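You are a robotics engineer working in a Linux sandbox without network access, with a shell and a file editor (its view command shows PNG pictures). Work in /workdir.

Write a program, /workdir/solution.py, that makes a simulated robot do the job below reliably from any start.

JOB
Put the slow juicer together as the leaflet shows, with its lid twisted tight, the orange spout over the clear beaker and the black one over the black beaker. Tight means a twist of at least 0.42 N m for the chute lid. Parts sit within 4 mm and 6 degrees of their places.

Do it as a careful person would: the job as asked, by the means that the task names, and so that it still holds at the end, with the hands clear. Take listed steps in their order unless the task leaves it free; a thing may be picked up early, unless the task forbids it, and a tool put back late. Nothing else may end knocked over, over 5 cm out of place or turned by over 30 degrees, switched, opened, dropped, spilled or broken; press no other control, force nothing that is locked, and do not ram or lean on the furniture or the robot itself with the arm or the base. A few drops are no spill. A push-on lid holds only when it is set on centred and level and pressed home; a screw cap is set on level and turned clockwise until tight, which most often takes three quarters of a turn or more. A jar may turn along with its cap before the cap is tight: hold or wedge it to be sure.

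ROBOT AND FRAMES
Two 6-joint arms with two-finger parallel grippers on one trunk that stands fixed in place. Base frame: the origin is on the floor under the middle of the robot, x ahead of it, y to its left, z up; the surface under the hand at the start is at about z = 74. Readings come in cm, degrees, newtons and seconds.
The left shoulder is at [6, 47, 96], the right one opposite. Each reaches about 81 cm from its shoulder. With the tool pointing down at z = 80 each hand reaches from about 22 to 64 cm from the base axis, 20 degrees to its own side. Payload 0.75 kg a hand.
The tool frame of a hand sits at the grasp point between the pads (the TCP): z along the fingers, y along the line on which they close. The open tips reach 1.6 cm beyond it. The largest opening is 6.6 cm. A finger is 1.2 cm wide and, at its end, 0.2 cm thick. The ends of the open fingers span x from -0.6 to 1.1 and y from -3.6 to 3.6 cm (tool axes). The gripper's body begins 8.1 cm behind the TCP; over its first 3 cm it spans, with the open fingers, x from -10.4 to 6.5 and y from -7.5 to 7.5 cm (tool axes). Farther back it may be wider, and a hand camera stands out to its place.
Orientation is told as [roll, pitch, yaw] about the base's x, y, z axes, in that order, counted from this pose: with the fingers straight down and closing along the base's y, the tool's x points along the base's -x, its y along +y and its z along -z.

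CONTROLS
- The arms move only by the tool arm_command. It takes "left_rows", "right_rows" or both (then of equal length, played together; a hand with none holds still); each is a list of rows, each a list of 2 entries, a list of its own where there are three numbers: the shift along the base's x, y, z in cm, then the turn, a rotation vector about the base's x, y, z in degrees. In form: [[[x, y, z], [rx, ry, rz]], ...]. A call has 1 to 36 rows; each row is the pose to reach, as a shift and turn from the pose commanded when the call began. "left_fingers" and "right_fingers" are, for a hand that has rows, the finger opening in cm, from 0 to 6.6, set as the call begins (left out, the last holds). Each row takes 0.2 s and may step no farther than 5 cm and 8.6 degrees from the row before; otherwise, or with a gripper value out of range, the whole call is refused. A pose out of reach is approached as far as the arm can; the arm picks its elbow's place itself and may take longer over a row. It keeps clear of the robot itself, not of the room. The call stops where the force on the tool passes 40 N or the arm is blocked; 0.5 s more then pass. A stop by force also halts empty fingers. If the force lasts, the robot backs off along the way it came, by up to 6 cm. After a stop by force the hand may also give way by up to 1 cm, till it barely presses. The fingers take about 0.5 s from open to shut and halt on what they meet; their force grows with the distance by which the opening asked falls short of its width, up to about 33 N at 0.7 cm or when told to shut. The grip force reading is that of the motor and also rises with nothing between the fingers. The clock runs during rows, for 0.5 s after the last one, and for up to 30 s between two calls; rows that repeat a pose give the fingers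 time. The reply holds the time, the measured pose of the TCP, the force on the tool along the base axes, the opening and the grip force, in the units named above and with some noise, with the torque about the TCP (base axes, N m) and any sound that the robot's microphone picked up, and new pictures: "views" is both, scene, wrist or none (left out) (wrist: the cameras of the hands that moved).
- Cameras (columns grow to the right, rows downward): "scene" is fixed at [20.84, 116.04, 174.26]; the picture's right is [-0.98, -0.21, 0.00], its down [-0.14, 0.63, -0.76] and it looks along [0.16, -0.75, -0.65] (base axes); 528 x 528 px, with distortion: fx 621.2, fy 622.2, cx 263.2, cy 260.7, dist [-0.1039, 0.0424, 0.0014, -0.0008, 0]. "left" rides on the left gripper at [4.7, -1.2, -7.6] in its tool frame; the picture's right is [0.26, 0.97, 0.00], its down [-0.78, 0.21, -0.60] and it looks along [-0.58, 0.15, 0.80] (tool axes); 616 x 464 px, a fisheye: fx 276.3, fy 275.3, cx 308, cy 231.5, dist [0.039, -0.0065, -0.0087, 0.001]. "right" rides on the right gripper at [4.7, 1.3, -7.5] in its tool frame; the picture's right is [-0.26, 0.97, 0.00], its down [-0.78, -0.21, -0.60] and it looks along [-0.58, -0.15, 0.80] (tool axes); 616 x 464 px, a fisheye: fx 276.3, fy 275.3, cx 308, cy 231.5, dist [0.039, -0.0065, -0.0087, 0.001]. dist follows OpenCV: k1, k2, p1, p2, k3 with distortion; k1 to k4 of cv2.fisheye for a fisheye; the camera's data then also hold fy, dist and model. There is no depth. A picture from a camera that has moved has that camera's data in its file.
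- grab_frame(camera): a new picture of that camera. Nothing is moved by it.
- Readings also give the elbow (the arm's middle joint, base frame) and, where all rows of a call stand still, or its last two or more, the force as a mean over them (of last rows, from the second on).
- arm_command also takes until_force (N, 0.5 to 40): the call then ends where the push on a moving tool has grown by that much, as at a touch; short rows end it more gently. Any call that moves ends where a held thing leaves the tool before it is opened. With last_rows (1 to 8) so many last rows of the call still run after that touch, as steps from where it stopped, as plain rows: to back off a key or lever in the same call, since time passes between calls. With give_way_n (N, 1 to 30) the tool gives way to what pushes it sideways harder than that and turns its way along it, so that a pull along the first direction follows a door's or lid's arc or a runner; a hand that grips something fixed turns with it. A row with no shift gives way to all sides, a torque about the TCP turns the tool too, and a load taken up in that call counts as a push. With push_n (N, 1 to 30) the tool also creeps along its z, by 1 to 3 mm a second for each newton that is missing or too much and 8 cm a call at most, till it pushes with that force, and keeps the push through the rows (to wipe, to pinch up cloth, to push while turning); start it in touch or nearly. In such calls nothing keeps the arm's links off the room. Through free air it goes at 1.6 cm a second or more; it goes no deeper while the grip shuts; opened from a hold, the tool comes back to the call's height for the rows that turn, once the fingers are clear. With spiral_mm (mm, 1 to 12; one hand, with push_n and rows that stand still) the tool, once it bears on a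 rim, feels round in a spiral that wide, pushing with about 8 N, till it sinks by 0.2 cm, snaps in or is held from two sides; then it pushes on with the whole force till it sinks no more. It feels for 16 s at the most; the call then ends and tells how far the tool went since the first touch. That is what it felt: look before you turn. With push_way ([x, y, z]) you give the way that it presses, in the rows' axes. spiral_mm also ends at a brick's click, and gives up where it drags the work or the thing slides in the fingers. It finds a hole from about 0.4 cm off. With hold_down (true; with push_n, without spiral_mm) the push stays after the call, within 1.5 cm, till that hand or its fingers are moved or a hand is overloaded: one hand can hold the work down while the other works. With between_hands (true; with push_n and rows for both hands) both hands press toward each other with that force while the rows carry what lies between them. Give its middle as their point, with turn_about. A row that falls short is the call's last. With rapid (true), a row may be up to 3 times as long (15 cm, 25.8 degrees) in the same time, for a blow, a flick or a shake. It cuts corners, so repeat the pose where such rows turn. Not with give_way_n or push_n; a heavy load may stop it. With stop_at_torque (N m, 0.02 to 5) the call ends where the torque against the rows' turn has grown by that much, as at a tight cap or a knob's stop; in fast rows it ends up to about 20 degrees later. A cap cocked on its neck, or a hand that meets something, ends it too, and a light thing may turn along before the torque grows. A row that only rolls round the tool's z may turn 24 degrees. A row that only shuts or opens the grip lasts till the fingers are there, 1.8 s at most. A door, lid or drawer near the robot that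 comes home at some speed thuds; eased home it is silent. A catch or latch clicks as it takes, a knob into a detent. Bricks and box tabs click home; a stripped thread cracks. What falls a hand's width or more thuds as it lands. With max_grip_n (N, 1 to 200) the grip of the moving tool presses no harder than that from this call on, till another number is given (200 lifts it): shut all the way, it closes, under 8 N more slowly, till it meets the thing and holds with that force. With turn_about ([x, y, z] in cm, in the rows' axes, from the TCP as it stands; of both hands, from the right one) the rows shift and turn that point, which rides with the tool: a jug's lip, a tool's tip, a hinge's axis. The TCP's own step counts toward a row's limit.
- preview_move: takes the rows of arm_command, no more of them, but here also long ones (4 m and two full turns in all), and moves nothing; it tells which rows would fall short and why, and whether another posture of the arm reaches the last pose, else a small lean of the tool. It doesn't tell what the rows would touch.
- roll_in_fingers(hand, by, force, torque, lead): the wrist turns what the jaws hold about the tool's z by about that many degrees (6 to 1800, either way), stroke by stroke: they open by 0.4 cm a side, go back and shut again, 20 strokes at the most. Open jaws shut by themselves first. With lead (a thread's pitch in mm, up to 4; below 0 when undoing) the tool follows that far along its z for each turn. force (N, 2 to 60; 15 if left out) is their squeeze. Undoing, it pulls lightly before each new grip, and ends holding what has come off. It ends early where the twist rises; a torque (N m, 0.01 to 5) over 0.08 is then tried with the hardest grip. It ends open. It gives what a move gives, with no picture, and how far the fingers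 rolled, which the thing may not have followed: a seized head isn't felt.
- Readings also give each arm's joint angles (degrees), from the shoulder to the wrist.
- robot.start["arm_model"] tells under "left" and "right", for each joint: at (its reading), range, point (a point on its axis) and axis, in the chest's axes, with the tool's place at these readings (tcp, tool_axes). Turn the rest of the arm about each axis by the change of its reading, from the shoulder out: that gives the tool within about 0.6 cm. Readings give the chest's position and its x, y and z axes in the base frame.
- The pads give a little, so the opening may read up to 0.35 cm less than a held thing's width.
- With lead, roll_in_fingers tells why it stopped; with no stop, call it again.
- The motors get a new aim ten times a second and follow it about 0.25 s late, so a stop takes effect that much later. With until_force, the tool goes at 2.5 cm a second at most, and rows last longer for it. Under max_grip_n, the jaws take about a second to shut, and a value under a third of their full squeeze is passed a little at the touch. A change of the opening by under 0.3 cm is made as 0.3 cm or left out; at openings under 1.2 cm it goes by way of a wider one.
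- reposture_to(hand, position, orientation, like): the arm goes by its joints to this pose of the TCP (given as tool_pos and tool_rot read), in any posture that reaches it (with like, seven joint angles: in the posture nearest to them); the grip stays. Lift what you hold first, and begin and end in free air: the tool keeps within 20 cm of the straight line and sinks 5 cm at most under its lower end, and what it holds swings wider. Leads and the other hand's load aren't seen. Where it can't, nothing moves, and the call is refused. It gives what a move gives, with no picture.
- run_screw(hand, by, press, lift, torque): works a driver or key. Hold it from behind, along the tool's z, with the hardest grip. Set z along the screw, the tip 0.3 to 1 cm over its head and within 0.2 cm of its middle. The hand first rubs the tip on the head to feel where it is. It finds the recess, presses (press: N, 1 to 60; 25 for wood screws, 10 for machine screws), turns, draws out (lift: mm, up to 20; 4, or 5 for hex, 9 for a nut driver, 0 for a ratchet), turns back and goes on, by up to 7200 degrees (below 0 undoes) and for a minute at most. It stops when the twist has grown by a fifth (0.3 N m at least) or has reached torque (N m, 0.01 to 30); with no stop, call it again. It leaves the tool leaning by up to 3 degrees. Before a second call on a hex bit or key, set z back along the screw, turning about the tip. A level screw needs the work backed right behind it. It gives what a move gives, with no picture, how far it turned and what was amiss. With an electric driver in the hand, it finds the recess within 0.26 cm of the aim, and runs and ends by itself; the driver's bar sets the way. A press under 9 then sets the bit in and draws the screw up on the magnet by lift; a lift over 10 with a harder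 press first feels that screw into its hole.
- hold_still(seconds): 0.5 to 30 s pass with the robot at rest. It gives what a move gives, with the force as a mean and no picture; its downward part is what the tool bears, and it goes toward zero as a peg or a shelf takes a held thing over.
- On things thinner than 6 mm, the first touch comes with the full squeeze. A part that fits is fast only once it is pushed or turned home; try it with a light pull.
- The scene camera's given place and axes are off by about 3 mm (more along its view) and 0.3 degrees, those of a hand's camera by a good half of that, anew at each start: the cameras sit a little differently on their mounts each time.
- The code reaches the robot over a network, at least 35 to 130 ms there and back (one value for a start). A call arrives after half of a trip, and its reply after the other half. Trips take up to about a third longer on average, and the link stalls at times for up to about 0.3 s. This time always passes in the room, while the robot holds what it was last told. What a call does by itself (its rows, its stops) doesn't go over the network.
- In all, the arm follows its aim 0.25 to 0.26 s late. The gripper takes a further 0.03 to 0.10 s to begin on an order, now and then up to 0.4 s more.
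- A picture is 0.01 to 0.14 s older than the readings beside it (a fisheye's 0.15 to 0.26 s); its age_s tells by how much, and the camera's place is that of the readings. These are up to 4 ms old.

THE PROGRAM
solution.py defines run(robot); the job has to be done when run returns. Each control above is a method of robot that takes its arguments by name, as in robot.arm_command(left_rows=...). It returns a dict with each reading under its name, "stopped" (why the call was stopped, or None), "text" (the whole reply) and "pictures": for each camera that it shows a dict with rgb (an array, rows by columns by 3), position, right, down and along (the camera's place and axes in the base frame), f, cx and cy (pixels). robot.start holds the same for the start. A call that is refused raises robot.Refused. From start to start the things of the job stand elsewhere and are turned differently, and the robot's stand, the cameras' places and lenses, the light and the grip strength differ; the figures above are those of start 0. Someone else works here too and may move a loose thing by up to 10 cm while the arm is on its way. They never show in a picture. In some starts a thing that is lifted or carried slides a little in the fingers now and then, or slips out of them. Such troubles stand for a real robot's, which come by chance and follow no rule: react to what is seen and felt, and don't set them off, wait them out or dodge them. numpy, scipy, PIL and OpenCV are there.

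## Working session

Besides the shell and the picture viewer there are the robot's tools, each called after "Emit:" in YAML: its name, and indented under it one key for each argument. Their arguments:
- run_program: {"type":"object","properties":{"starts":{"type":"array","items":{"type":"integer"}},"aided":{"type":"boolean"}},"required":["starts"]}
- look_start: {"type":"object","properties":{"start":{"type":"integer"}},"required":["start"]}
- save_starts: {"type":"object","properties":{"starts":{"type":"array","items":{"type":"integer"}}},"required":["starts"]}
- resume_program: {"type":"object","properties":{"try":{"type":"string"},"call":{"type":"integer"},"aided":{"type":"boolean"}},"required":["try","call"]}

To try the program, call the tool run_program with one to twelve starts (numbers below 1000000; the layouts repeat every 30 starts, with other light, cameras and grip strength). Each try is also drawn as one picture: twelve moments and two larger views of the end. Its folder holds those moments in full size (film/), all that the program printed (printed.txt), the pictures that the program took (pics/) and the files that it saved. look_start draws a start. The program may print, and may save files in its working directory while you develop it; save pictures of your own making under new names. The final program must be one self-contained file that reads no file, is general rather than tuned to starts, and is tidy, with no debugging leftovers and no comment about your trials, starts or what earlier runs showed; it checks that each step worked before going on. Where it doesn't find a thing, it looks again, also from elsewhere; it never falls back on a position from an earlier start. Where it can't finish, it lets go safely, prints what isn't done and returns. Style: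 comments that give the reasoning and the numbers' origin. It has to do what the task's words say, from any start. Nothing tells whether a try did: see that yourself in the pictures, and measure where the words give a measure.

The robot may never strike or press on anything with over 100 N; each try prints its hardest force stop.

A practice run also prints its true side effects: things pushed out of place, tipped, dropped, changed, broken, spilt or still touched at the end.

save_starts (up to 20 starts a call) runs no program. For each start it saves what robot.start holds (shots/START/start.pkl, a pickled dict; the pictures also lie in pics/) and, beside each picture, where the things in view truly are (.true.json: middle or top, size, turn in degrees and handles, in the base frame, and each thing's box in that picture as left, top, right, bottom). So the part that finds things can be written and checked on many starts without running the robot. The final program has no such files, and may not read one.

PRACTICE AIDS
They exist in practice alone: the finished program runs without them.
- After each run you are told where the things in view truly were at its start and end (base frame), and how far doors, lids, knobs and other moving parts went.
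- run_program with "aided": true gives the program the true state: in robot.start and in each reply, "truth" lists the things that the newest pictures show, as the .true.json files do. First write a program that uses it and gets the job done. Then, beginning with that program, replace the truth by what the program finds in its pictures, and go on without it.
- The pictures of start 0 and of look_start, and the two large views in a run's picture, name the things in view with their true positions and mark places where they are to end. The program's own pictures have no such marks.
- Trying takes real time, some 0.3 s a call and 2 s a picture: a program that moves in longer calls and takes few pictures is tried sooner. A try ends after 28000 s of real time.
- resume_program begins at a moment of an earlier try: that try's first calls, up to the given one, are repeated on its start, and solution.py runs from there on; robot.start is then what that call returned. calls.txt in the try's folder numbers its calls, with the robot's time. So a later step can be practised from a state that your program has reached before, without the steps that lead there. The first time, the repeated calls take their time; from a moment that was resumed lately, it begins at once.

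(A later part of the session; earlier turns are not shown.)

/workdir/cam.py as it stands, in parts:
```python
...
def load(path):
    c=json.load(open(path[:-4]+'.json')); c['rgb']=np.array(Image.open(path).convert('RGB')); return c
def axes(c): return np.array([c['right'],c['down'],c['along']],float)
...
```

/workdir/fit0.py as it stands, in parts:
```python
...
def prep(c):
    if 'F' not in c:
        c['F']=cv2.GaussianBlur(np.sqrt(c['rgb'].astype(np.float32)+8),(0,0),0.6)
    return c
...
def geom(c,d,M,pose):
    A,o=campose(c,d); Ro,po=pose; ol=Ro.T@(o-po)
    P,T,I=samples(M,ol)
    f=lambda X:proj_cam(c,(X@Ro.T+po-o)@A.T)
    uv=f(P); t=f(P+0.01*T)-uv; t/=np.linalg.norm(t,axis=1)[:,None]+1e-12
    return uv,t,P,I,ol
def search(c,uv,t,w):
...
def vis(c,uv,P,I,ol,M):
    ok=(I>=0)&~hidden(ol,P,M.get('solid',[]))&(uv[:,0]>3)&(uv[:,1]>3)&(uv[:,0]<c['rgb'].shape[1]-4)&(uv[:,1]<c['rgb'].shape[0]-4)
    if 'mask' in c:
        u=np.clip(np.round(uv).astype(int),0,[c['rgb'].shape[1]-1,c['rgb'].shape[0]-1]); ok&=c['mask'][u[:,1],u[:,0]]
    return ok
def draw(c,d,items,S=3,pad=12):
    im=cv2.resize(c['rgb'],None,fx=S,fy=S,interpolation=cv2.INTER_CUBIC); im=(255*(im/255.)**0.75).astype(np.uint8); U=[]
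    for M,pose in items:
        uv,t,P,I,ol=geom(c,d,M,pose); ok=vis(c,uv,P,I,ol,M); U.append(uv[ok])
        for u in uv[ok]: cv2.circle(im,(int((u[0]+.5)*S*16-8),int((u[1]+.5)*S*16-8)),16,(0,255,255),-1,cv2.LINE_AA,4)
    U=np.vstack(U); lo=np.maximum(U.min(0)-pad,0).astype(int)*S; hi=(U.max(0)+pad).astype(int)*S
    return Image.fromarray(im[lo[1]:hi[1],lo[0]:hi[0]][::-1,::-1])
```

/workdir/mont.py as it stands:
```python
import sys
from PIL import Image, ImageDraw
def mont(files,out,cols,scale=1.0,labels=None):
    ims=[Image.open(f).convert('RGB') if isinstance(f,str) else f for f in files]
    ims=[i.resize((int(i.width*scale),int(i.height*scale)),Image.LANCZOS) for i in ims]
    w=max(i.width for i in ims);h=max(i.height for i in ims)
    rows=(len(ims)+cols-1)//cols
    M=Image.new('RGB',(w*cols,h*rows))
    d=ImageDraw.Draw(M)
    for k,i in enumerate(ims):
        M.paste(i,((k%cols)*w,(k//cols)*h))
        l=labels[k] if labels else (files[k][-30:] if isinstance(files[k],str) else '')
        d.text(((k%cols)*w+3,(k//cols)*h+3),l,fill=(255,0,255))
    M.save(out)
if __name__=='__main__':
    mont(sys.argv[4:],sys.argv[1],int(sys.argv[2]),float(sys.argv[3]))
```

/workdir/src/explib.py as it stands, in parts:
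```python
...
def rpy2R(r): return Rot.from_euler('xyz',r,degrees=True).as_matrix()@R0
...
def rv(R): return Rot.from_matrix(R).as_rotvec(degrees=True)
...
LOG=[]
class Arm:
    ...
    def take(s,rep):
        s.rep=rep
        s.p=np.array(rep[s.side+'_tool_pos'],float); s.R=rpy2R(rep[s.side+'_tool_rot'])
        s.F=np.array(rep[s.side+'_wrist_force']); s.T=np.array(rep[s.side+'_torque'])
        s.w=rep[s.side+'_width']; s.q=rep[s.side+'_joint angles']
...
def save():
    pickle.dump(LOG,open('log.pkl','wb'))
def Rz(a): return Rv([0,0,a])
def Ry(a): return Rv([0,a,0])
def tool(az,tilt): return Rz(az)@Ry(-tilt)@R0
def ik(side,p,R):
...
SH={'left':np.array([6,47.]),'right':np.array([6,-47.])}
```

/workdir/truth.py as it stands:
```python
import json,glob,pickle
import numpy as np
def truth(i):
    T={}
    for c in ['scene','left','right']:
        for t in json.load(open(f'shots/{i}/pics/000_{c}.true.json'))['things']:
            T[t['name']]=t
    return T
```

View /workdir/v/m.png

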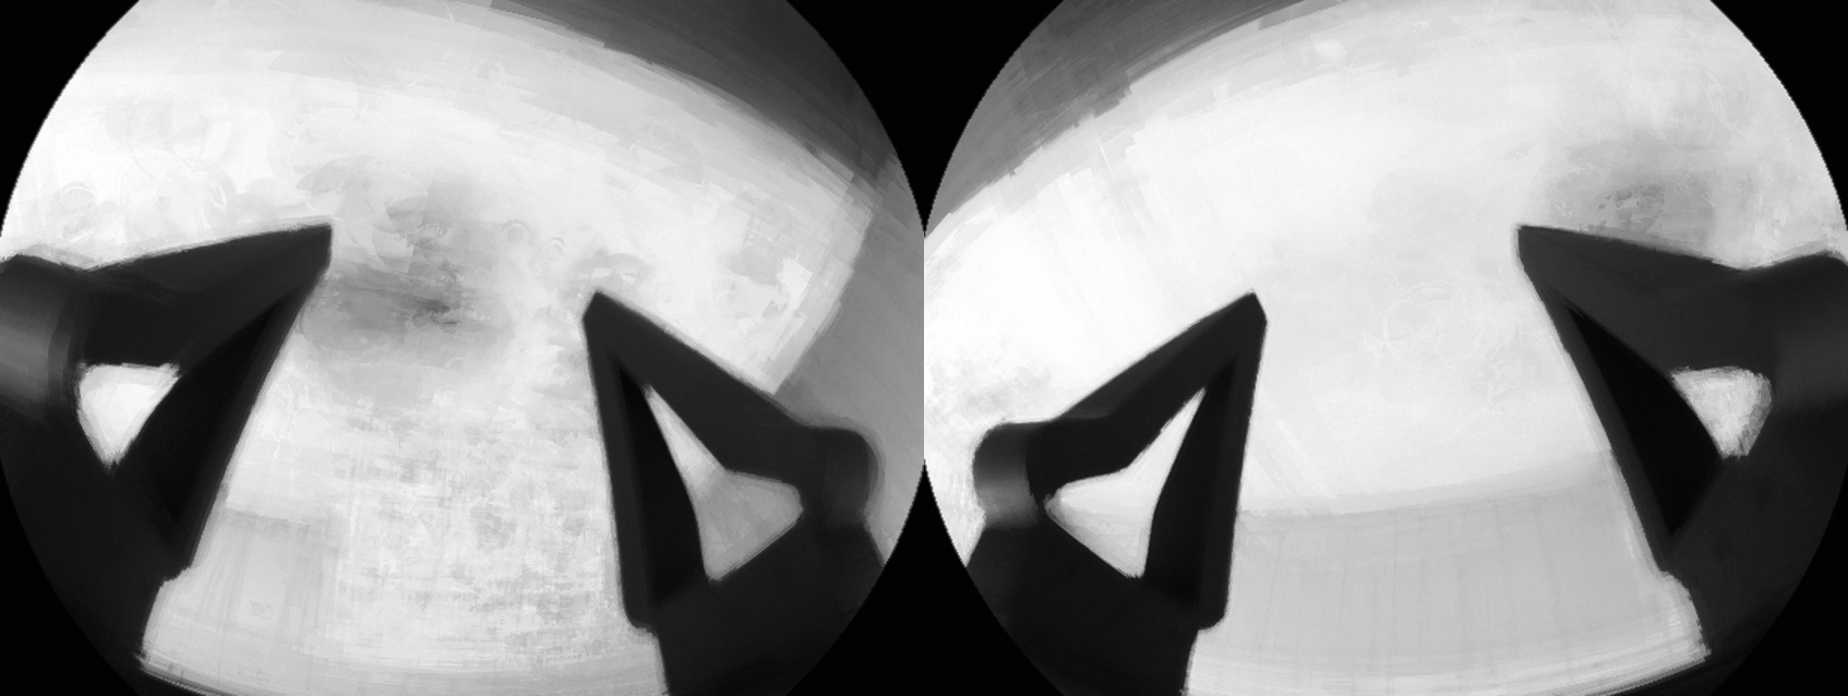

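```bash
cd /workdir; cat > dims.py <<'E'
import pickle,sys
from fit0 import *
from truth import truth
from mont import mont
from kin import Rv
def poly(pts): return [(a[0],a[1],b[0],b[1]) for a,b in zip(pts,pts[1:])]
def rrect(a,b,r,z):
    rings=[(r,z,a0,a0+90,sx*(a-r),sy*(b-r)) for a0,sx,sy in ((0,1,1),(90,-1,1),(180,-1,-1),(270,1,-1))]
    lines=[((-a+r,s*b,z),(a-r,s*b,z)) for s in (1,-1)]+[((s*a,-b+r,z),(s*a,b-r,z)) for s in (1,-1)]
    return rings,lines
def model(n,p):
    g=type('o',(),p)
    if 'beaker' in n:
        pr=[(0,0),(g.rb,0),(2.95,6.6),(g.ri,6.6)]
        return dict(rings=[(2.95,6.6),(g.ri,6.6),(g.rb,0)],limbs=[(g.rb,0,2.95,6.6)],solid=poly(pr))
    if 'seal' in n:
        pr=[(g.ri,0),(1.55,0),(1.55,1),(g.ri,1),(g.ri,0)]
        return dict(rings=[(1.55,1),(g.ri,1),(g.ri,0),(1.55,0)],solid=poly(pr))
    if 'chamber' in n:
        pr=[(g.rh,0),(g.rb,0),(5.05,7.5),(g.ri,7.5)]
        return dict(rings=[(5.05,7.5),(g.ri,7.5),(g.rb,0),(g.rh,g.zf),(g.rf,g.zf)],limbs=[(g.rb,0,5.05,7.5)],solid=poly(pr))
    if 'lid' in n:
        pr=[(5.55,0),(5.55,g.h),(g.rc,g.h),(g.rc,6.6),(g.ri,6.6)]
        return dict(rings=[(5.55,0),(5.55,g.h),(g.rc,g.h),(g.rc,6.6),(g.ri,6.6)],limbs=[(g.rc,g.h,g.rc,6.6)],solid=poly(pr))
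    if 'funnel' in n:
        pr=[(4.65,3.4),(g.rt,3.4),(g.r2,g.z2),(g.ri,g.z2),(g.ri,g.z2-.2)]
        return dict(rings=[(4.65,3.4),(g.rt,3.4),(g.r2,g.z2),(g.ri,g.z2)],solid=poly(pr))
    if 'pusher' in n:
        pr=[(g.rb,0),(g.rb,g.z1),(2.35,g.z1),(2.35,g.z2),(.9,g.z2),(.9,7),(g.rk,7),(g.rk,7.7),(0,7.7)]
        return dict(rings=[(g.rb,0),(2.35,g.z1),(2.35,g.z2),(g.rk,7.),(g.rk,7.7)],limbs=[(g.rb,0,g.rb,g.z1)],solid=poly(pr))
    if 'strainer' in n:
        pr=[(g.rh,0),(g.rb,0),(g.rm,g.z1),(4.05,g.z1),(4.05,6.8),(g.ri,6.8),(g.ri,g.z1),(g.rf,g.zf),(g.rh,g.zf)]
        return dict(rings=[(g.rb,0),(4.05,g.z1),(4.05,6.8),(g.ri,6.8),(g.ri,g.z1),(g.rf,g.zf),(g.rh,g.zf)],limbs=[(g.rb,0,g.rm,g.z1)],solid=poly(pr))
    if 'cage' in n:
        a=[(g.rbi,0),(g.rbo,0),(g.rbo,g.hb),(g.rbi,g.hb),(g.rbi,0)];b=[(g.rti,g.zt),(4.55,g.zt),(4.55,6.4),(g.rti,6.4),(g.rti,g.zt)]
        return dict(rings=a[:4]+b[:4],solid=poly(a)+poly(b))
    if 'auger' in n:
        pr=[(g.rb,0),(2.6,2),(2.5,4),(.8,g.z1),(g.rk,g.z1),(g.rk,7.7),(0,7.7)]
        return dict(rings=[(g.rb,0),(g.rk,7.7),(g.rk,g.z1)],limbs=[(g.rk,g.z1,g.rk,7.7)],solid=poly(pr))
    if 'base' in n:
        rg,li=rrect(6.25,13.5,g.rc,g.ht); rg0,li0=rrect(6.25,13.5,g.rc,0)
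        pr=[(g.R,g.ht),(g.R,g.H),(0,g.H)]
        rings=[(g.R,g.ht)]+[(g.R,g.H,a+g.gap,a+180-g.gap) for a in (90,270)][:0]+[(g.R,g.H,a-22,a+22) for a in (90,270)]
        for a in (0,180): rings+=[(g.R,g.hr,a-60,a+60),(g.rr,g.hr,a-60,a+60),(g.R,g.hl,a-60,a+60),(g.rr,g.H,a-60,a+60)]
        for s in (1,-1): rings+=[(g.rq,g.hq,0,360,0,s*g.yq)]
        return dict(rings=rings+rg[:0],lines=[li[2],li[3]],limbs=[(g.R,g.ht,g.R,g.H),(g.rs,g.H,g.rs,13)],solid=poly(pr)+[(g.R,g.H,g.R,g.hr)][:0])
INIT={'pulp beaker':dict(rb=2.8,ri=2.7),'juice beaker':dict(rb=2.8,ri=2.7),'shaft seal':dict(ri=.85),'juicing chamber':dict(rb=5.0,ri=4.8,rh=1.75,zf=.3,rf=4.75),
'chute lid':dict(h=1.2,rc=2.2,ri=2.0),'feed funnel':dict(rt=4.4,r2=2.5,z2=1.4,ri=2.05),'food pusher':dict(rb=1.8,z1=5,z2=5.3,rk=1.4),
'strainer cone':dict(rh=1.75,rb=3.2,rm=3.9,z1=5.8,ri=3.7,rf=3.0,zf=.3),'wiper cage':dict(rbi=3.9,rbo=4.3,hb=.6,rti=4.2,zt=5.6),'auger':dict(rb=2.3,z1=6.1,rk=.8),
'slow juicer base':dict(rc=3,ht=.8,R=5.6,H=10,gap=25,hr=10.4,rr=5.25,hl=9.8,rq=3.3,hq=1.1,yq=9,rs=.65)}
def coarse(c,M,pose):
    best=None
    F=prep(c)['F']; gx=cv2.Sobel(F,-1,1,0)/4; gy=cv2.Sobel(F,-1,0,1)/4
    A=axes(c); dist=np.linalg.norm(pose[1]-c['position']);w=(pose[1]+[0,0,3]-c['position'])/dist
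    for dd in np.arange(-1.5,1.6,.5):
        d=np.r_[0,0,0,w*dd]; uv,t,P,I,ol=geom(c,d,M,pose); ok=vis(c,uv,P,I,ol,M); uv=uv[ok];t=t[ok]
        g=np.arange(-30,31,1.);U,V=np.meshgrid(g,g);X=(uv[None,:,0]+U.reshape(-1,1)).astype(np.float32);Y=(uv[None,:,1]+V.reshape(-1,1)).astype(np.float32)
        a=cv2.remap(gx,X,Y,cv2.INTER_LINEAR);b=cv2.remap(gy,X,Y,cv2.INTER_LINEAR)
        s=np.minimum(np.linalg.norm(-a*t[:,1,None]+b*t[:,0,None],axis=2),1.0).mean(1);k=s.argmax()
        if best is None or s[k]>best[0]: best=(s[k],d,uv+[U.flat[k],V.flat[k]],ok)
    s,d,tg,ok=best
    return least_squares(lambda x:np.r_[(geom(c,np.r_[x,d[3:]],M,pose)[0][ok]-tg).ravel(),x*.5],np.zeros(3)).x,d[3:]
def joint(n,cs,poses,p,ws=(5,4,3,2,2,1.5,1.5),fixed=()):
    keys=[k for k in p if k not in fixed]; p0=dict(p); D=[np.r_[coarse(c,model(n,p),q)] for c,q in zip(cs,poses)]
    x=np.r_[[p[k] for k in keys],np.concatenate(D)];K=len(keys)
    for it,w in enumerate(ws):
        obs=[];M=model(n,p)
        for i,(c,q) in enumerate(zip(cs,poses)):
            uv,t,P,I,ol=geom(c,x[K+6*i:K+6*i+6],M,q); ok=vis(c,uv,P,I,ol,M); e,nn,g=search(c,uv,t,w); ok&=g>.2
            obs.append((ok,e[ok],nn[ok]))
        def res(x):
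            M=model(n,{**p,**dict(zip(keys,x[:K]))}); r=[(x[:K]-[p0[k] for k in keys])*(3 if it else 100)]
            for i,(c,q) in enumerate(zip(cs,poses)):
                d=x[K+6*i:K+6*i+6]; ok,e,nn=obs[i]; v=((geom(c,d,M,q)[0][ok]-e)*nn).sum(1)
                r+=[np.sign(v)*np.sqrt(np.log1p((v/.6)**2))*.6,d[:3]/3,d[3:]/1]
            return np.concatenate(r)
        x=least_squares(res,x,max_nfev=8,diff_step=None,x_scale='jac').x; p={**p,**dict(zip(keys,x[:K]))}
    return p,x[K:].reshape(-1,6)
if __name__=='__main__':
    T=truth(15); np.set_printoptions(precision=2,suppress=True)
    L=[l for l in pickle.load(open('runs/005_start15/log.pkl','rb')) if l['tag']]
    ims=[]
    for n in sys.argv[1:] or INIT:
        ls=[l for l in L if l['tag'].startswith(n)]; cs=[]
        for l in ls:
            c=dict(l['rep']['pictures'][l['side']]); c['mask']=cv2.erode((np.load('v/p80_%s.npy'%l['side'])>85).astype(np.uint8),np.ones((9,9)))>0; cs.append(c)
        pose=(np.eye(3),np.r_[T[n]['centre'][:2],74.])
        p,D=joint(n,cs,[pose]*len(cs),INIT[n],fixed=('gap','rc') if 'base' in n else ())
        print(n,{k:round(float(v),2) for k,v in p.items()})
        for l,c,d in zip(ls,cs,D):
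            print('   ',l['side'],d); im=draw(c,d,[(model(n,p),pose)]); im.thumbnail((380,380)); ims.append(im)
    mont(ims,'v/m.png',6 if len(ims)>20 else 5,1.0)
E
time python3 dims.py
```

```text
pulp beaker {'rb': 2.92, 'ri': 2.66}
    left [-1.92 -0.26  0.4  -0.37  0.32  0.75]
    left [-1.36 -0.    1.07 -0.58  0.51  0.39]
juice beaker {'rb': 2.69, 'ri': 2.63}
    right [ 2.07  2.86 -0.1   0.23 -0.47  0.37]
    right [-1.57  1.5  -0.61  0.29 -0.3   0.43]
    right [ 0.44 -0.26 -1.58  0.46 -0.86 -0.1 ]
shaft seal {'ri': 0.8}
    left [-1.99  0.74 -0.06 -0.11  0.25  1.2 ]
juicing chamber {'rb': 5.06, 'ri': 4.75, 'rh': 1.66, 'zf': 0.31, 'rf': 4.78}
    left [-1.58  0.68  0.46  0.01  0.17  0.71]
    left [-0.99  0.78  0.54 -0.11  0.39  0.63]
    left [-0.54  0.76  0.62 -0.08  0.42  0.62]
chute lid {'h': 1.23, 'rc': 2.13, 'ri': 2.13}
    left [-1.94 -0.09  0.02  0.09  0.18  0.74]
    left [-1.29  0.5   0.41 -0.05  0.28  0.71]
feed funnel {'rt': 4.36, 'r2': 2.59, 'z2': 1.59, 'ri': 2.15}
    left [-0.13  0.91  0.04 -0.17 -0.15  0.8 ]
    left [-0.38  0.31  0.1  -0.13  0.35  0.63]
food pusher {'rb': 1.95, 'z1': 5.09, 'z2': 5.09, 'rk': 1.38}
    right [ 4.42  2.26  0.12  0.15 -0.33  0.32]
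    right [ 3.13  2.01 -0.31  0.12 -0.3   0.36]
strainer cone {'rh': 1.66, 'rb': 3.29, 'rm': 3.8, 'z1': 5.9, 'ri': 3.73, 'rf': 3.19, 'zf': 0.32}
    right [ 5.23  1.67  0.22  0.14 -0.78  0.36]
    right [ 4.18  1.07 -0.54 -0.09 -0.58  0.27]
    right [ 1.21  0.61 -1.83  0.1  -1.01  0.29]
wiper cage {'rbi': 4.03, 'rbo': 4.39, 'hb': 0.65, 'rti': 4.15, 'zt': 5.54}
    right [ 2.76  2.78 -0.51 -0.26 -0.55  0.81]
    right [ 0.54  0.74 -2.59  0.39 -0.85  0.31]
auger {'rb': 2.28, 'z1': 6.24, 'rk': 0.73}
    left [-1.72 -0.45 -0.06 -0.57  0.53  0.62]
    left [-2.37  1.06  0.23  0.12  0.27 -0.42]
    left [ 0.54  0.31  0.56  0.41 -0.22  0.06]
slow juicer base {'rc': 3.0, 'ht': 1.11, 'R': 5.68, 'H': 9.66, 'gap': 25.0, 'hr': 10.21, 'rr': 5.25, 'hl': 9.59, 'rq': 3.27, 'hq': 1.19, 'yq': 9.14, 'rs': 0.69}
    left [-0.98  1.13 -0.1  -0.18  0.48  0.77]
    left [-1.3   1.66 -0.04 -0.07  0.6   0.71]
    left [-0.81  0.97  2.36 -0.32  0.58  0.43]
    left [ 0.21  1.14  1.83 -0.48  0.4   0.32]
    left [-1.38  1.33 -0.16  0.05  0.59  0.72]
real	0m28.187s
user	0m38.129s
sys	0m1.419s
```

View /workdir/v/m.png

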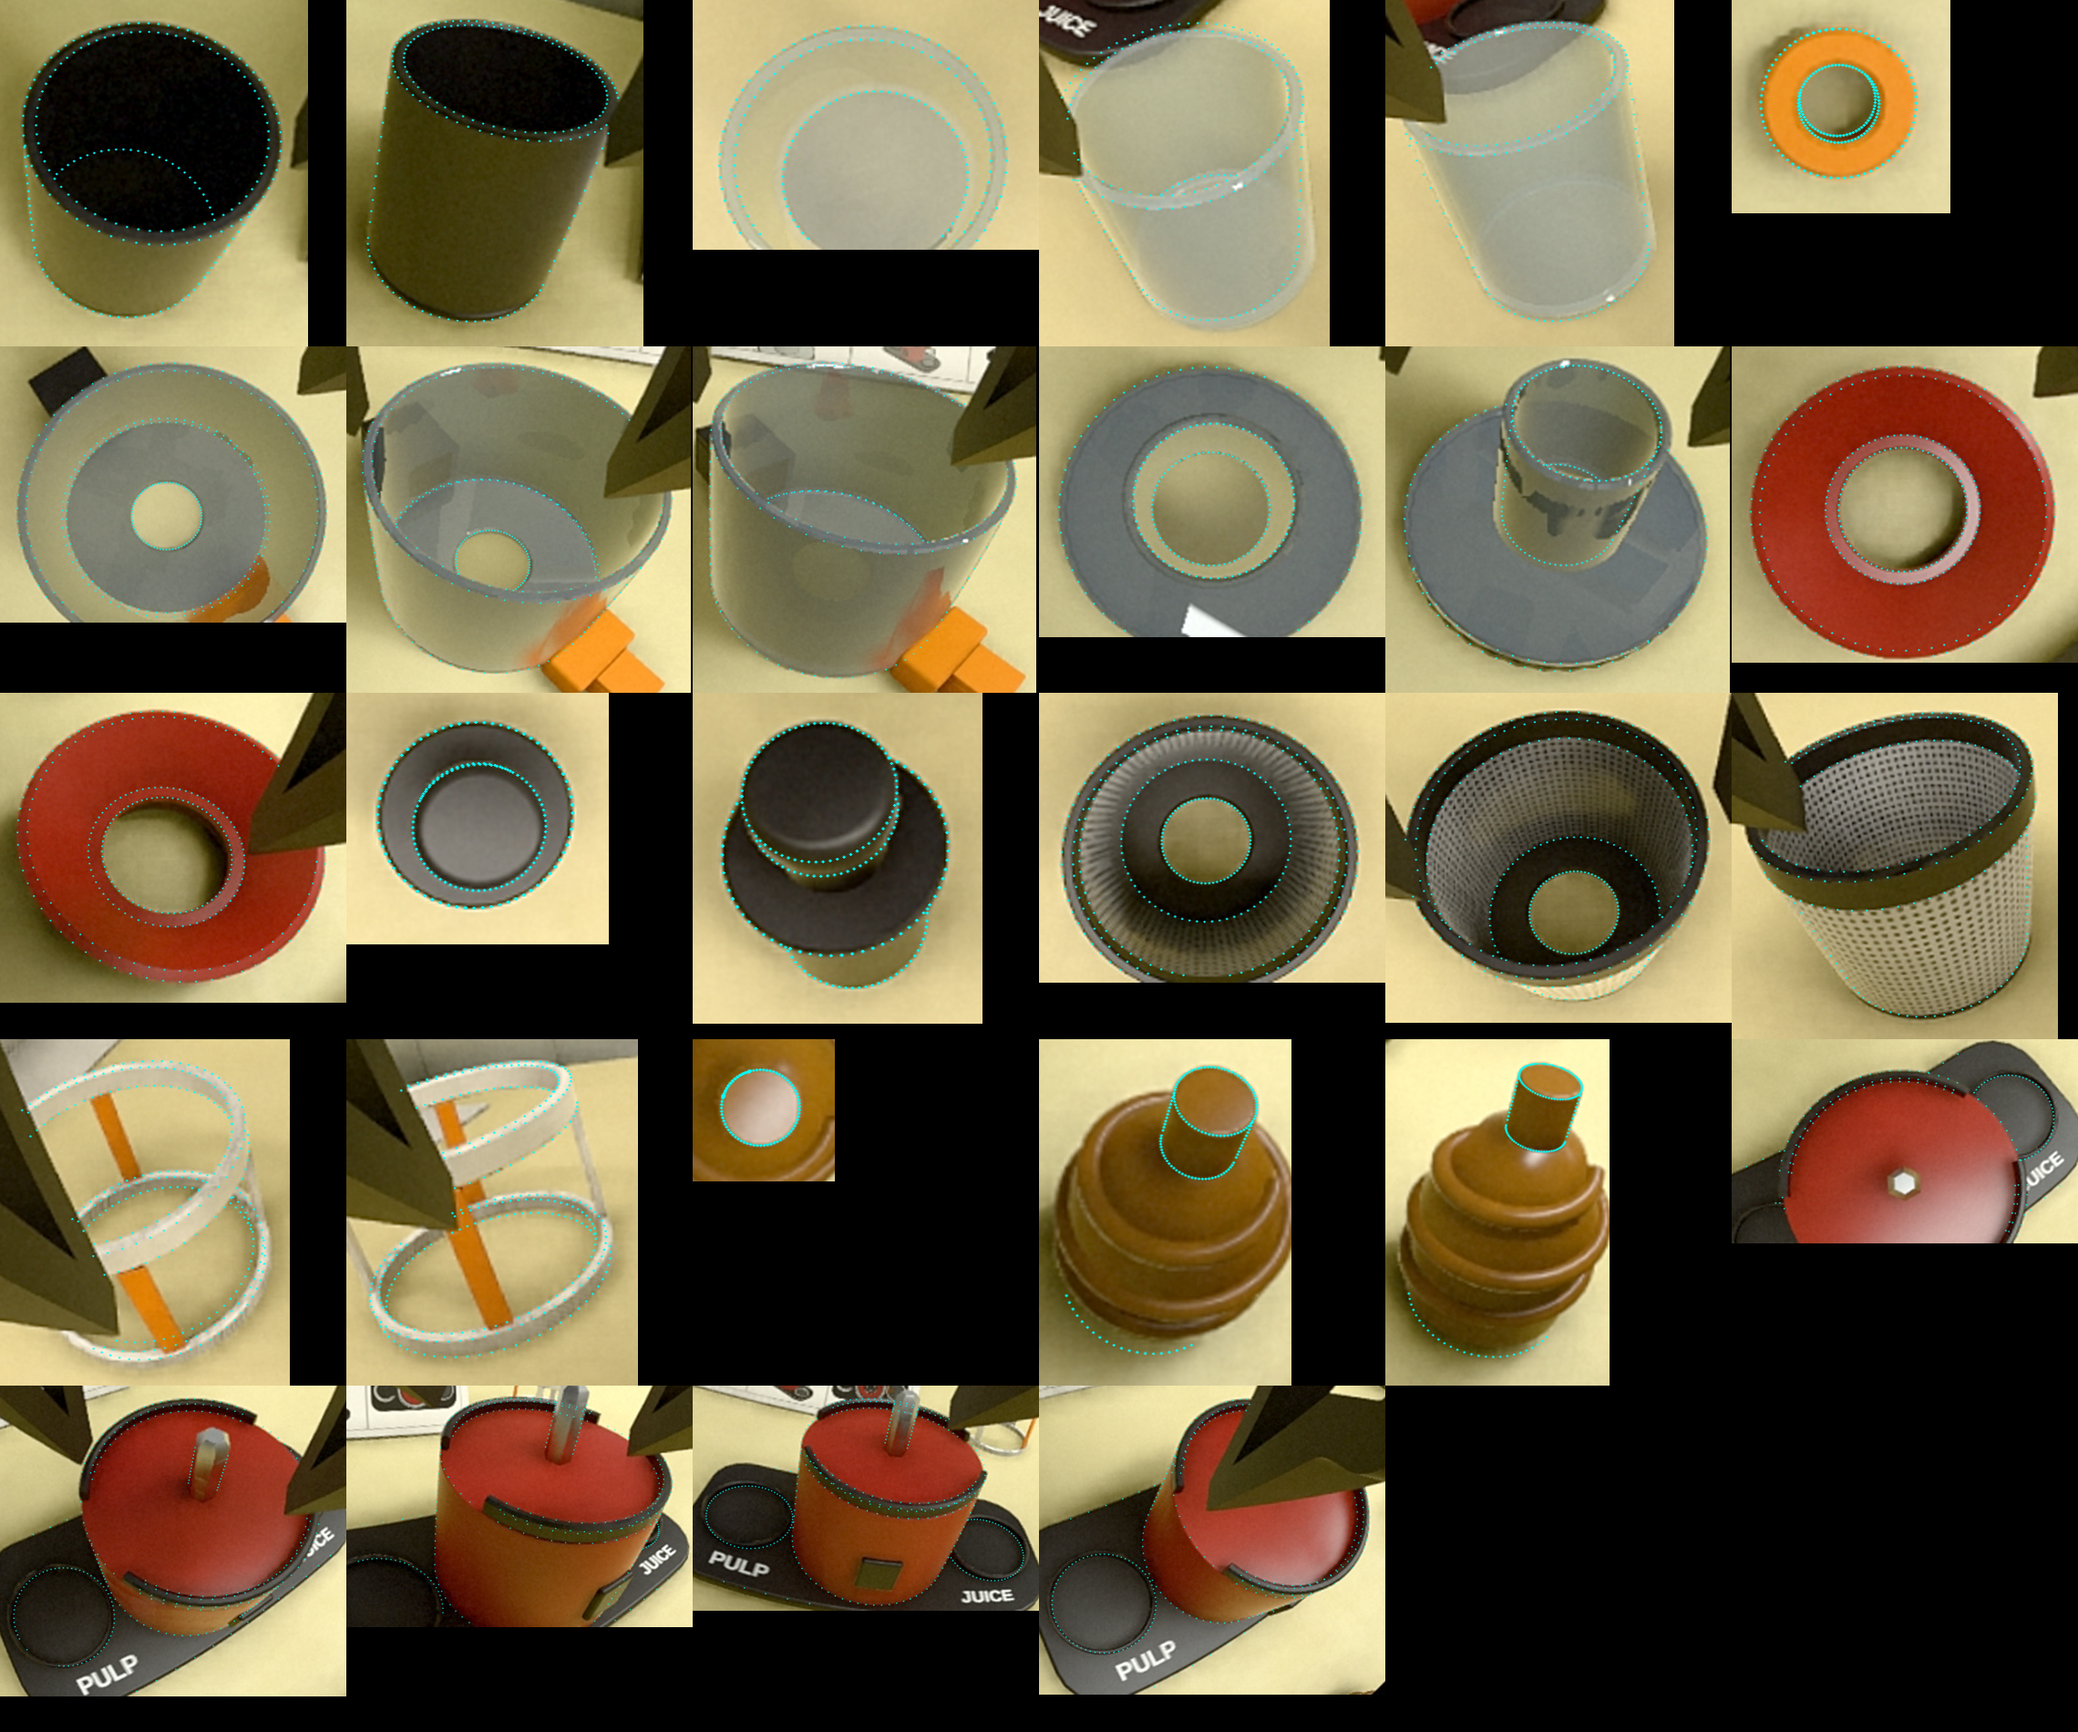

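```bash
cd /workdir
cat >> src/explib.py <<'E'
def fk(side,q):
    s=-1 if side=='left' else 1
    A=Rz(s*q[0]); F=A@Ry(q[1]+q[2]); R=F@Rz(s*q[3])@Ry(q[4])@Rz(s*q[5])
    return np.array([6,-47*s,96.])+A@Ry(q[1])@np.array([5.95,0,30])+F[:,2]*30+R[:,2]*20,R
def goq(a,q,hold=0,views=None,tag='',speed=1.0,**kw):
    q0=ik(a.side,a.cp,a.cR); p,R=fk(a.side,q)
    n=max(1,int(np.ceil(max(np.linalg.norm(p-a.cp)/3,np.linalg.norm(rv(R@a.cR.T))/5,np.abs(q-q0).max()/5)/speed)))
    rows=[]
    for k in range(1,n+1):
        x,Q=fk(a.side,q0+(q-q0)*k/n); rows.append([list(map(float,x-a.cp)),list(map(float,rv(Q@a.cR.T)))])
    rows+=[rows[-1]]*hold
    args={a.side+'_rows':rows}
    if views: args['views']=views
    rep=a.r.arm_command(**args,**kw); a.cp=p; a.cR=R; a.take(rep)
    LOG.append(dict(tag=tag,side=a.side,cp=p.copy(),cR=R.copy(),rep=rep,qc=q.copy()))
    if rep['stopped'] or 'reach' in rep['text']: print('!!',tag,rep['text'][-500:])
    return rep
E
cat > src/e1.py <<'E'
def run(robot):
    A={s:Arm(robot,s) for s in ('left','right')}
    T={t['name']:t for t in robot.start['truth']}
    c=np.array(T['slow juicer base']['centre'][:2])
    rng=np.random.default_rng(1)
    goq(A['right'],ik('right',[35,-35,102],tool(20,10)))
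    for side in A:
        a=A[side]; d=c-SH[side]; az=np.degrees(np.arctan2(d[1],d[0])); u=np.r_[d/np.linalg.norm(d),0]
        for P,R in ((np.r_[c,100]-u*25,tool(az,5)),(np.r_[c,96]-u*3,tool(az+10,40))):
            q=ik(side,P,R); goq(a,q,hold=2)
            for dq in (3,0,-3,0,-.3,-.6,-.9,-1.2,-1.5,-1.8,-2.1,-1.8,-1.5,-1.2,-.9,-.6,-.3,0,0):
                goq(a,q+dq*np.array([1,.7,-1,1,1,1]),hold=1,tag='fric')
        k=0
        while k<22:
            tilt=rng.uniform(15,55) if k>11 else 40; daz=rng.uniform(-35,35) if k>11 else 0
            R=tool(az+daz,tilt); w=Rz(daz)@u
            P=np.r_[c,94]-w*5+rng.uniform(-1,1,3)*(np.array([4,4,3]) if k>5 else 1.5)
            q=ik(side,P,R)
            if q is None or q[2]<30 or q[4]<10: continue
            goq(a,q,hold=3,views='wrist',tag='base'); k+=1
        s=1 if side=='left' else -1
        goq(a,ik(side,[35,35*s,102],tool(-20*s,10)))
    save()
E
cat src/explib.py src/e1.py > solution.py
```

```text
(no output)
```

Emit:
run_program:
  starts: [0]
  aided: true

```text
start 0: the program ran to its end; ended at 206 s after 127 calls; force stops 0; side effects: none; picture: runs/006_start0/film.png
truly, at the start (base frame, cm): juice beaker middle [43.9, -38.0, 77.3], turned 17.0 degrees; pulp beaker middle [38.3, 21.1, 77.3], turned 124.0 degrees; shaft seal middle [43.5, 36.8, 74.5], turned -70.0 degrees; juicing chamber middle [53.6, 26.9, 77.7], turned -5.0 degrees; wiper cage middle [51.3, -25.1, 77.2], turned -90.0 degrees; strainer cone middle [54.9, -39.1, 77.4], turned 152.0 degrees; auger middle [31.1, -19.7, 77.8], turned 73.0 degrees; feed funnel middle [34.5, 3.1, 75.7], turned 175.0 degrees; food pusher middle [63.9, -18.2, 77.9], turned 125.0 degrees; chute lid middle [44.0, 48.0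, 77.3], turned 119.0 degrees; slow juicer base middle [48.0, -2.0, 80.7], turned -90.0 degrees
truly, at the end (base frame, cm): juice beaker middle [43.9, -38.0, 77.3], turned 17.0 degrees; pulp beaker middle [38.3, 21.1, 77.3], turned 124.0 degrees; shaft seal middle [43.5, 36.8, 74.5], turned -70.0 degrees; juicing chamber middle [53.6, 26.9, 77.7], turned -5.0 degrees; wiper cage middle [51.3, -25.1, 77.2], turned -90.0 degrees; strainer cone middle [54.9, -39.1, 77.4], turned 152.0 degrees; auger middle [31.1, -19.7, 77.8], turned 73.0 degrees; feed funnel middle [34.5, 3.1, 75.7], turned 175.0 degrees; food pusher middle [63.9, -18.2, 77.9], turned 125.0 degrees; chute lid middle [44.0, 48.0, 77.3], turned 119.0 degrees; slow juicer base middle [48.0, -2.0, 80.7], turned -90.0 degrees
```

```bash
cd /workdir; python3 -c "
import pickle,numpy as np,sys
sys.path.insert(0,'src')
from explib import *
np.set_printoptions(precision=2,suppress=True,linewidth=200,floatmode='fixed')
L=pickle.load(open('runs/006_start0/log.pkl','rb'))
for i,l in enumerate(L):
    if i>41 and i<84 or i>104 or (i>84 and i<86): 
        if not (i>41 and i<54): continue
    r=l['rep'];s=l['side'];q=ik(s,r[s+'_tool_pos'],rpy2R(r[s+'_tool_rot'])); 
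    print(i,s[0],l['qc'],'e',l['qc']-q, r.get(s+'_mean force'))
" | cut -c1-150
```

```text
0 r [ 22.79 -14.39 113.68  -0.51  70.73   2.91] e [ 0.30 -0.34  0.61 -1.01 -1.13  0.42] None
1 l [49.40  4.54 96.05 -0.00 74.41 -0.00] e [ 0.45 -0.71  0.90 -1.18 -0.91  0.84] [4.58, -6.67, 1.43]
2 l [52.40  6.64 93.05  3.00 77.41  3.00] e [ 0.61  0.24  0.09 -1.17 -0.84  0.86] None
3 l [49.40  4.54 96.05 -0.00 74.41 -0.00] e [ 0.42 -0.74  0.91 -1.56 -1.19  0.61] None
4 l [46.40  2.44 99.05 -3.00 71.41 -3.00] e [ 0.47 -0.56  0.70 -1.67 -1.13  0.65] None
5 l [49.40  4.54 96.05 -0.00 74.41 -0.00] e [ 0.82  0.79 -0.61 -1.23 -0.40  1.34] None
6 l [49.10  4.33 96.35 -0.30 74.11 -0.30] e [ 0.52  0.49 -0.12 -1.21 -0.90  0.95] None
7 l [48.80  4.12 96.65 -0.60 73.81 -0.60] e [ 0.47  0.38  0.12 -1.53 -1.13  0.81] None
8 l [48.50  3.91 96.95 -0.90 73.51 -0.90] e [ 0.46  0.13  0.46 -1.57 -1.04  0.83] None
9 l [48.20  3.70 97.25 -1.20 73.21 -1.20] e [ 0.28 -0.12  0.77 -1.36 -1.09  0.52] None
10 l [47.90  3.49 97.55 -1.50 72.91 -1.50] e [ 0.44 -0.28  0.86 -1.51 -1.12  0.63] None
11 l [47.60  3.28 97.85 -1.80 72.61 -1.80] e [ 0.49 -0.52  0.77 -1.63 -1.10  0.63] None
12 l [47.30  3.07 98.15 -2.10 72.31 -2.10] e [ 0.48 -0.52  0.72 -1.61 -0.83  1.03] None
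13 l [47.60  3.28 97.85 -1.80 72.61 -1.80] e [ 0.77 -0.25  0.39 -1.29 -0.96  1.32] None
14 l [47.90  3.49 97.55 -1.50 72.91 -1.50] e [ 0.87 -0.02  0.08 -1.12 -0.78  0.95] None
15 l [48.20  3.70 97.25 -1.20 73.21 -1.20] e [ 0.80  0.16 -0.09 -1.19 -0.90  1.00] None
16 l [48.50  3.91 96.95 -0.90 73.51 -0.90] e [ 0.77  0.38 -0.24 -1.08 -0.78  1.11] None
17 l [48.80  4.12 96.65 -0.60 73.81 -0.60] e [ 0.89  0.46 -0.00 -1.37 -0.90  1.19] None
18 l [49.10  4.33 96.35 -0.30 74.11 -0.30] e [ 0.76  0.53 -0.02 -1.02 -0.94  1.04] None
19 l [49.40  4.54 96.05 -0.00 74.41 -0.00] e [ 0.87  0.50  0.04 -1.01 -1.06  1.22] None
20 l [49.40  4.54 96.05 -0.00 74.41 -0.00] e [ 0.87  0.48  0.09 -1.01 -1.09  1.22] [-4.28, 5.72, -2.82]
21 l [ 52.01  29.55  75.61 -13.71  36.32  20.85] e [ 0.86  0.21 -0.72 -2.65 -0.19  2.96] [-5.59, 8.48, -0.52]
22 l [ 55.01  31.65  72.61 -10.71  39.32  23.85] e [ 0.44  0.20 -0.68 -1.72 -0.04  2.00] None
23 l [ 52.01  29.55  75.61 -13.71  36.32  20.85] e [ 0.54 -0.92 -0.24 -2.62  0.17  2.22] None
24 l [ 49.01  27.45  78.61 -16.71  33.32  17.85] e [ 0.50 -0.96 -0.40 -2.97  0.20  2.66] None
25 l [ 52.01  29.55  75.61 -13.71  36.32  20.85] e [ 0.62  0.57 -1.35 -2.07  0.61  2.20] None
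26 l [ 51.71  29.34  75.91 -14.01  36.02  20.55] e [ 0.34  0.35 -0.97 -2.41  0.25  1.95] None
27 l [ 51.41  29.13  76.21 -14.31  35.72  20.25] e [ 0.32  0.12 -0.71 -2.36  0.14  2.05] None
28 l [ 51.11  28.92  76.51 -14.61  35.42  19.95] e [ 0.22 -0.09 -0.34 -2.34 -0.08  1.80] None
29 l [ 50.81  28.71  76.81 -14.91  35.12  19.65] e [ 0.31 -0.21 -0.44 -2.69  0.28  2.57] None
30 l [ 50.51  28.50  77.11 -15.21  34.82  19.35] e [ 0.30 -0.43 -0.27 -2.53  0.15  2.31] None
31 l [ 50.21  28.29  77.41 -15.51  34.52  19.05] e [ 0.22 -0.69  0.02 -2.74 -0.19  2.34] None
32 l [ 49.91  28.08  77.71 -15.81  34.22  18.75] e [ 0.23 -0.88  0.15 -2.81 -0.46  2.15] None
33 l [ 50.21  28.29  77.41 -15.51  34.52  19.05] e [ 0.52 -0.64 -0.24 -2.20 -0.04  2.25] None
34 l [ 50.51  28.50  77.11 -15.21  34.82  19.35] e [ 0.61 -0.42 -0.49 -1.93  0.07  2.20] None
35 l [ 50.81  28.71  76.81 -14.91  35.12  19.65] e [ 0.55 -0.26 -0.69 -1.79  0.11  2.06] None
36 l [ 51.11  28.92  76.51 -14.61  35.42  19.95] e [ 0.65 -0.04 -0.93 -2.39  0.07  2.27] None
37 l [ 51.41  29.13  76.21 -14.31  35.72  20.25] e [ 0.63  0.24 -1.27 -2.15  0.36  2.29] None
38 l [ 51.71  29.34  75.91 -14.01  36.02  20.55] e [ 0.59  0.41 -1.44 -1.65  0.62  1.95] None
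39 l [ 52.01  29.55  75.61 -13.71  36.32  20.85] e [ 0.66  0.46 -0.77 -2.14 -0.29  2.34] None
40 l [ 52.01  29.55  75.61 -13.71  36.32  20.85] e [ 0.65  0.45 -0.73 -2.14 -0.31  2.34] [-6.22, 8.75, -1.18]
41 l [48.26 25.54 88.56  1.67 25.91 -2.37] e [ 0.24 -0.85 -0.12 -2.95 -0.72  2.61] [6.44, -8.55, -1.67]
42 l [48.62 29.10 80.84  1.00 30.07 -1.47] e [ 0.61  0.55 -1.27 -2.93 -0.16  3.01] [-6.13, 7.64, -0.28]
43 l [48.71 27.98 81.96  0.88 30.06 -1.29] e [ 0.67 -0.57 -0.11 -2.85 -0.39  2.91] [5.17, -5.09, -1.04]
44 l [50.14 23.75 89.05 -1.04 27.20  1.49] e [ 0.61 -0.76 -0.38 -3.11 -0.46  3.14] [7.44, -7.5, -1.33]
45 l [49.18 25.18 88.17  0.31 26.66 -0.45] e [ 0.28  0.41 -0.94 -3.15 -0.61  2.86] [-5.74, 5.68, 0.44]
46 l [50.39 28.10 82.66 -1.30 29.25  1.90] e [ 0.70  0.57 -1.26 -3.05 -0.11  3.12] [-5.74, 7.97, -0.35]
47 l [53.13 25.51 83.34 -4.62 31.30  6.81] e [ 0.63 -0.95 -0.43 -3.09 -0.18  3.22] [4.0, -4.7, -2.92]
48 l [51.17 22.74 85.05 -2.13 32.25  3.16] e [ 0.49 -1.09  0.03 -2.64 -0.19  2.44] [6.4, -8.91, -1.01]
49 l [44.64 28.58 80.75  5.96 30.90 -8.77] e [ 0.53  0.27 -0.77 -2.73 -0.87  2.45] [-7.18, 6.43, 0.19]
50 l [53.15 26.64 78.84 -4.24 34.66  6.37] e [ 0.66 -1.01 -0.67 -2.94 -0.49  3.17] [0.79, -0.06, -4.85]
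51 l [51.62 30.68 76.18 -2.61 33.18  3.88] e [ 0.29  0.56 -0.87 -2.70 -0.82  2.53] [-6.64, 7.14, -0.18]
52 l [46.66 26.44 79.79  3.16 33.84 -4.73] e [ 0.32 -0.85 -0.37 -2.47 -0.53  2.17] [7.7, -8.32, -1.1]
53 l [52.35 48.75 36.06 -1.44 78.66  5.03] e [ 0.70  0.25 -0.80 -1.69 -0.11  0.99] [-9.91, 13.5, -3.09]
84 r [ 44.19  23.83  85.06  15.25  32.74 -22.78] e [-0.04  0.30 -1.27 -1.56 -0.64  1.20] [-6.98, -5.64, -0.13]
86 r [ 44.19  23.83  85.06  15.25  32.74 -22.78] e [ 0.36 -1.25 -0.47 -2.53 -0.40  1.89] None
87 r [ 41.19  21.73  88.06  12.25  29.74 -25.78] e [ 0.55 -1.37 -0.10 -3.01 -0.86  2.88] None
88 r [ 44.19  23.83  85.06  15.25  32.74 -22.78] e [ 0.60  0.08 -1.15 -2.21 -0.28  2.50] None
89 r [ 43.89  23.62  85.36  14.95  32.44 -23.08] e [ 0.30 -0.15 -0.61 -2.24 -0.97  2.17] None
90 r [ 43.59  23.41  85.66  14.65  32.14 -23.38] e [ 0.09 -0.36 -0.27 -1.82 -0.79  1.79] None
91 r [ 43.29  23.20  85.96  14.35  31.84 -23.68] e [ 0.06 -0.57 -0.30 -1.66 -0.50  1.74] None
92 r [ 42.99  22.99  86.26  14.05  31.54 -23.98] e [ 0.12 -0.73 -0.17 -1.98 -0.79  1.76] None
93 r [ 42.69  22.78  86.56  13.75  31.24 -24.28] e [ 0.13 -1.01 -0.14 -2.36 -0.72  2.13] None
94 r [ 42.39  22.57  86.86  13.45  30.94 -24.58] e [ 0.10 -1.20 -0.00 -2.19 -0.84  1.97] None
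95 r [ 42.09  22.36  87.16  13.15  30.64 -24.88] e [ 0.26 -1.31 -0.17 -2.83 -0.67  2.90] None
96 r [ 42.39  22.57  86.86  13.45  30.94 -24.58] e [ 0.56 -1.08 -0.46 -2.49 -0.52  2.87] None
97 r [ 42.69  22.78  86.56  13.75  31.24 -24.28] e [ 0.80 -0.84 -0.75 -2.13 -0.50  2.61] None
98 r [ 42.99  22.99  86.26  14.05  31.54 -23.98] e [ 0.55 -0.62 -0.96 -1.66 -0.51  1.93] None
99 r [ 43.29  23.20  85.96  14.35  31.84 -23.68] e [ 0.50 -0.44 -0.72 -1.32 -0.66  1.46] None
100 r [ 43.59  23.41  85.66  14.65  32.14 -23.38] e [ 0.69 -0.19 -0.96 -2.00 -0.50  2.10] None
101 r [ 43.89  23.62  85.36  14.95  32.44 -23.08] e [ 0.69 -0.00 -0.93 -1.76 -0.55  1.93] None
102 r [ 44.19  23.83  85.06  15.25  32.74 -22.78] e [ 0.74  0.20 -1.04 -2.31 -0.44  2.26] None
103 r [ 44.19  23.83  85.06  15.25  32.74 -22.78] e [ 0.74  0.21 -1.06 -2.40 -0.32  2.34] [-7.18, -6.29, -0.45]
104 r [45.14 21.47 93.78  2.82 24.80 -3.97] e [ 0.82 -0.98 -0.73 -3.96  0.33  4.46] [7.99, 5.89, -2.06]
```

```bash
cd /workdir; python3 -c "
import pickle,numpy as np
from cam import *
from mont import *
L=[l for l in pickle.load(open('runs/006_start0/log.pkl','rb')) if l['tag']=='base']
ims=[Image.fromarray((255*(l['rep']['pictures'][l['side']]['rgb'][::-1,::-1]/255.)**.7).astype(np.uint8)) for l in [L[i] for i in (0,14,17,22,36,40)]]
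mont(ims,'v/m.png',3,1.0)
"
```

```text
(no output)
```

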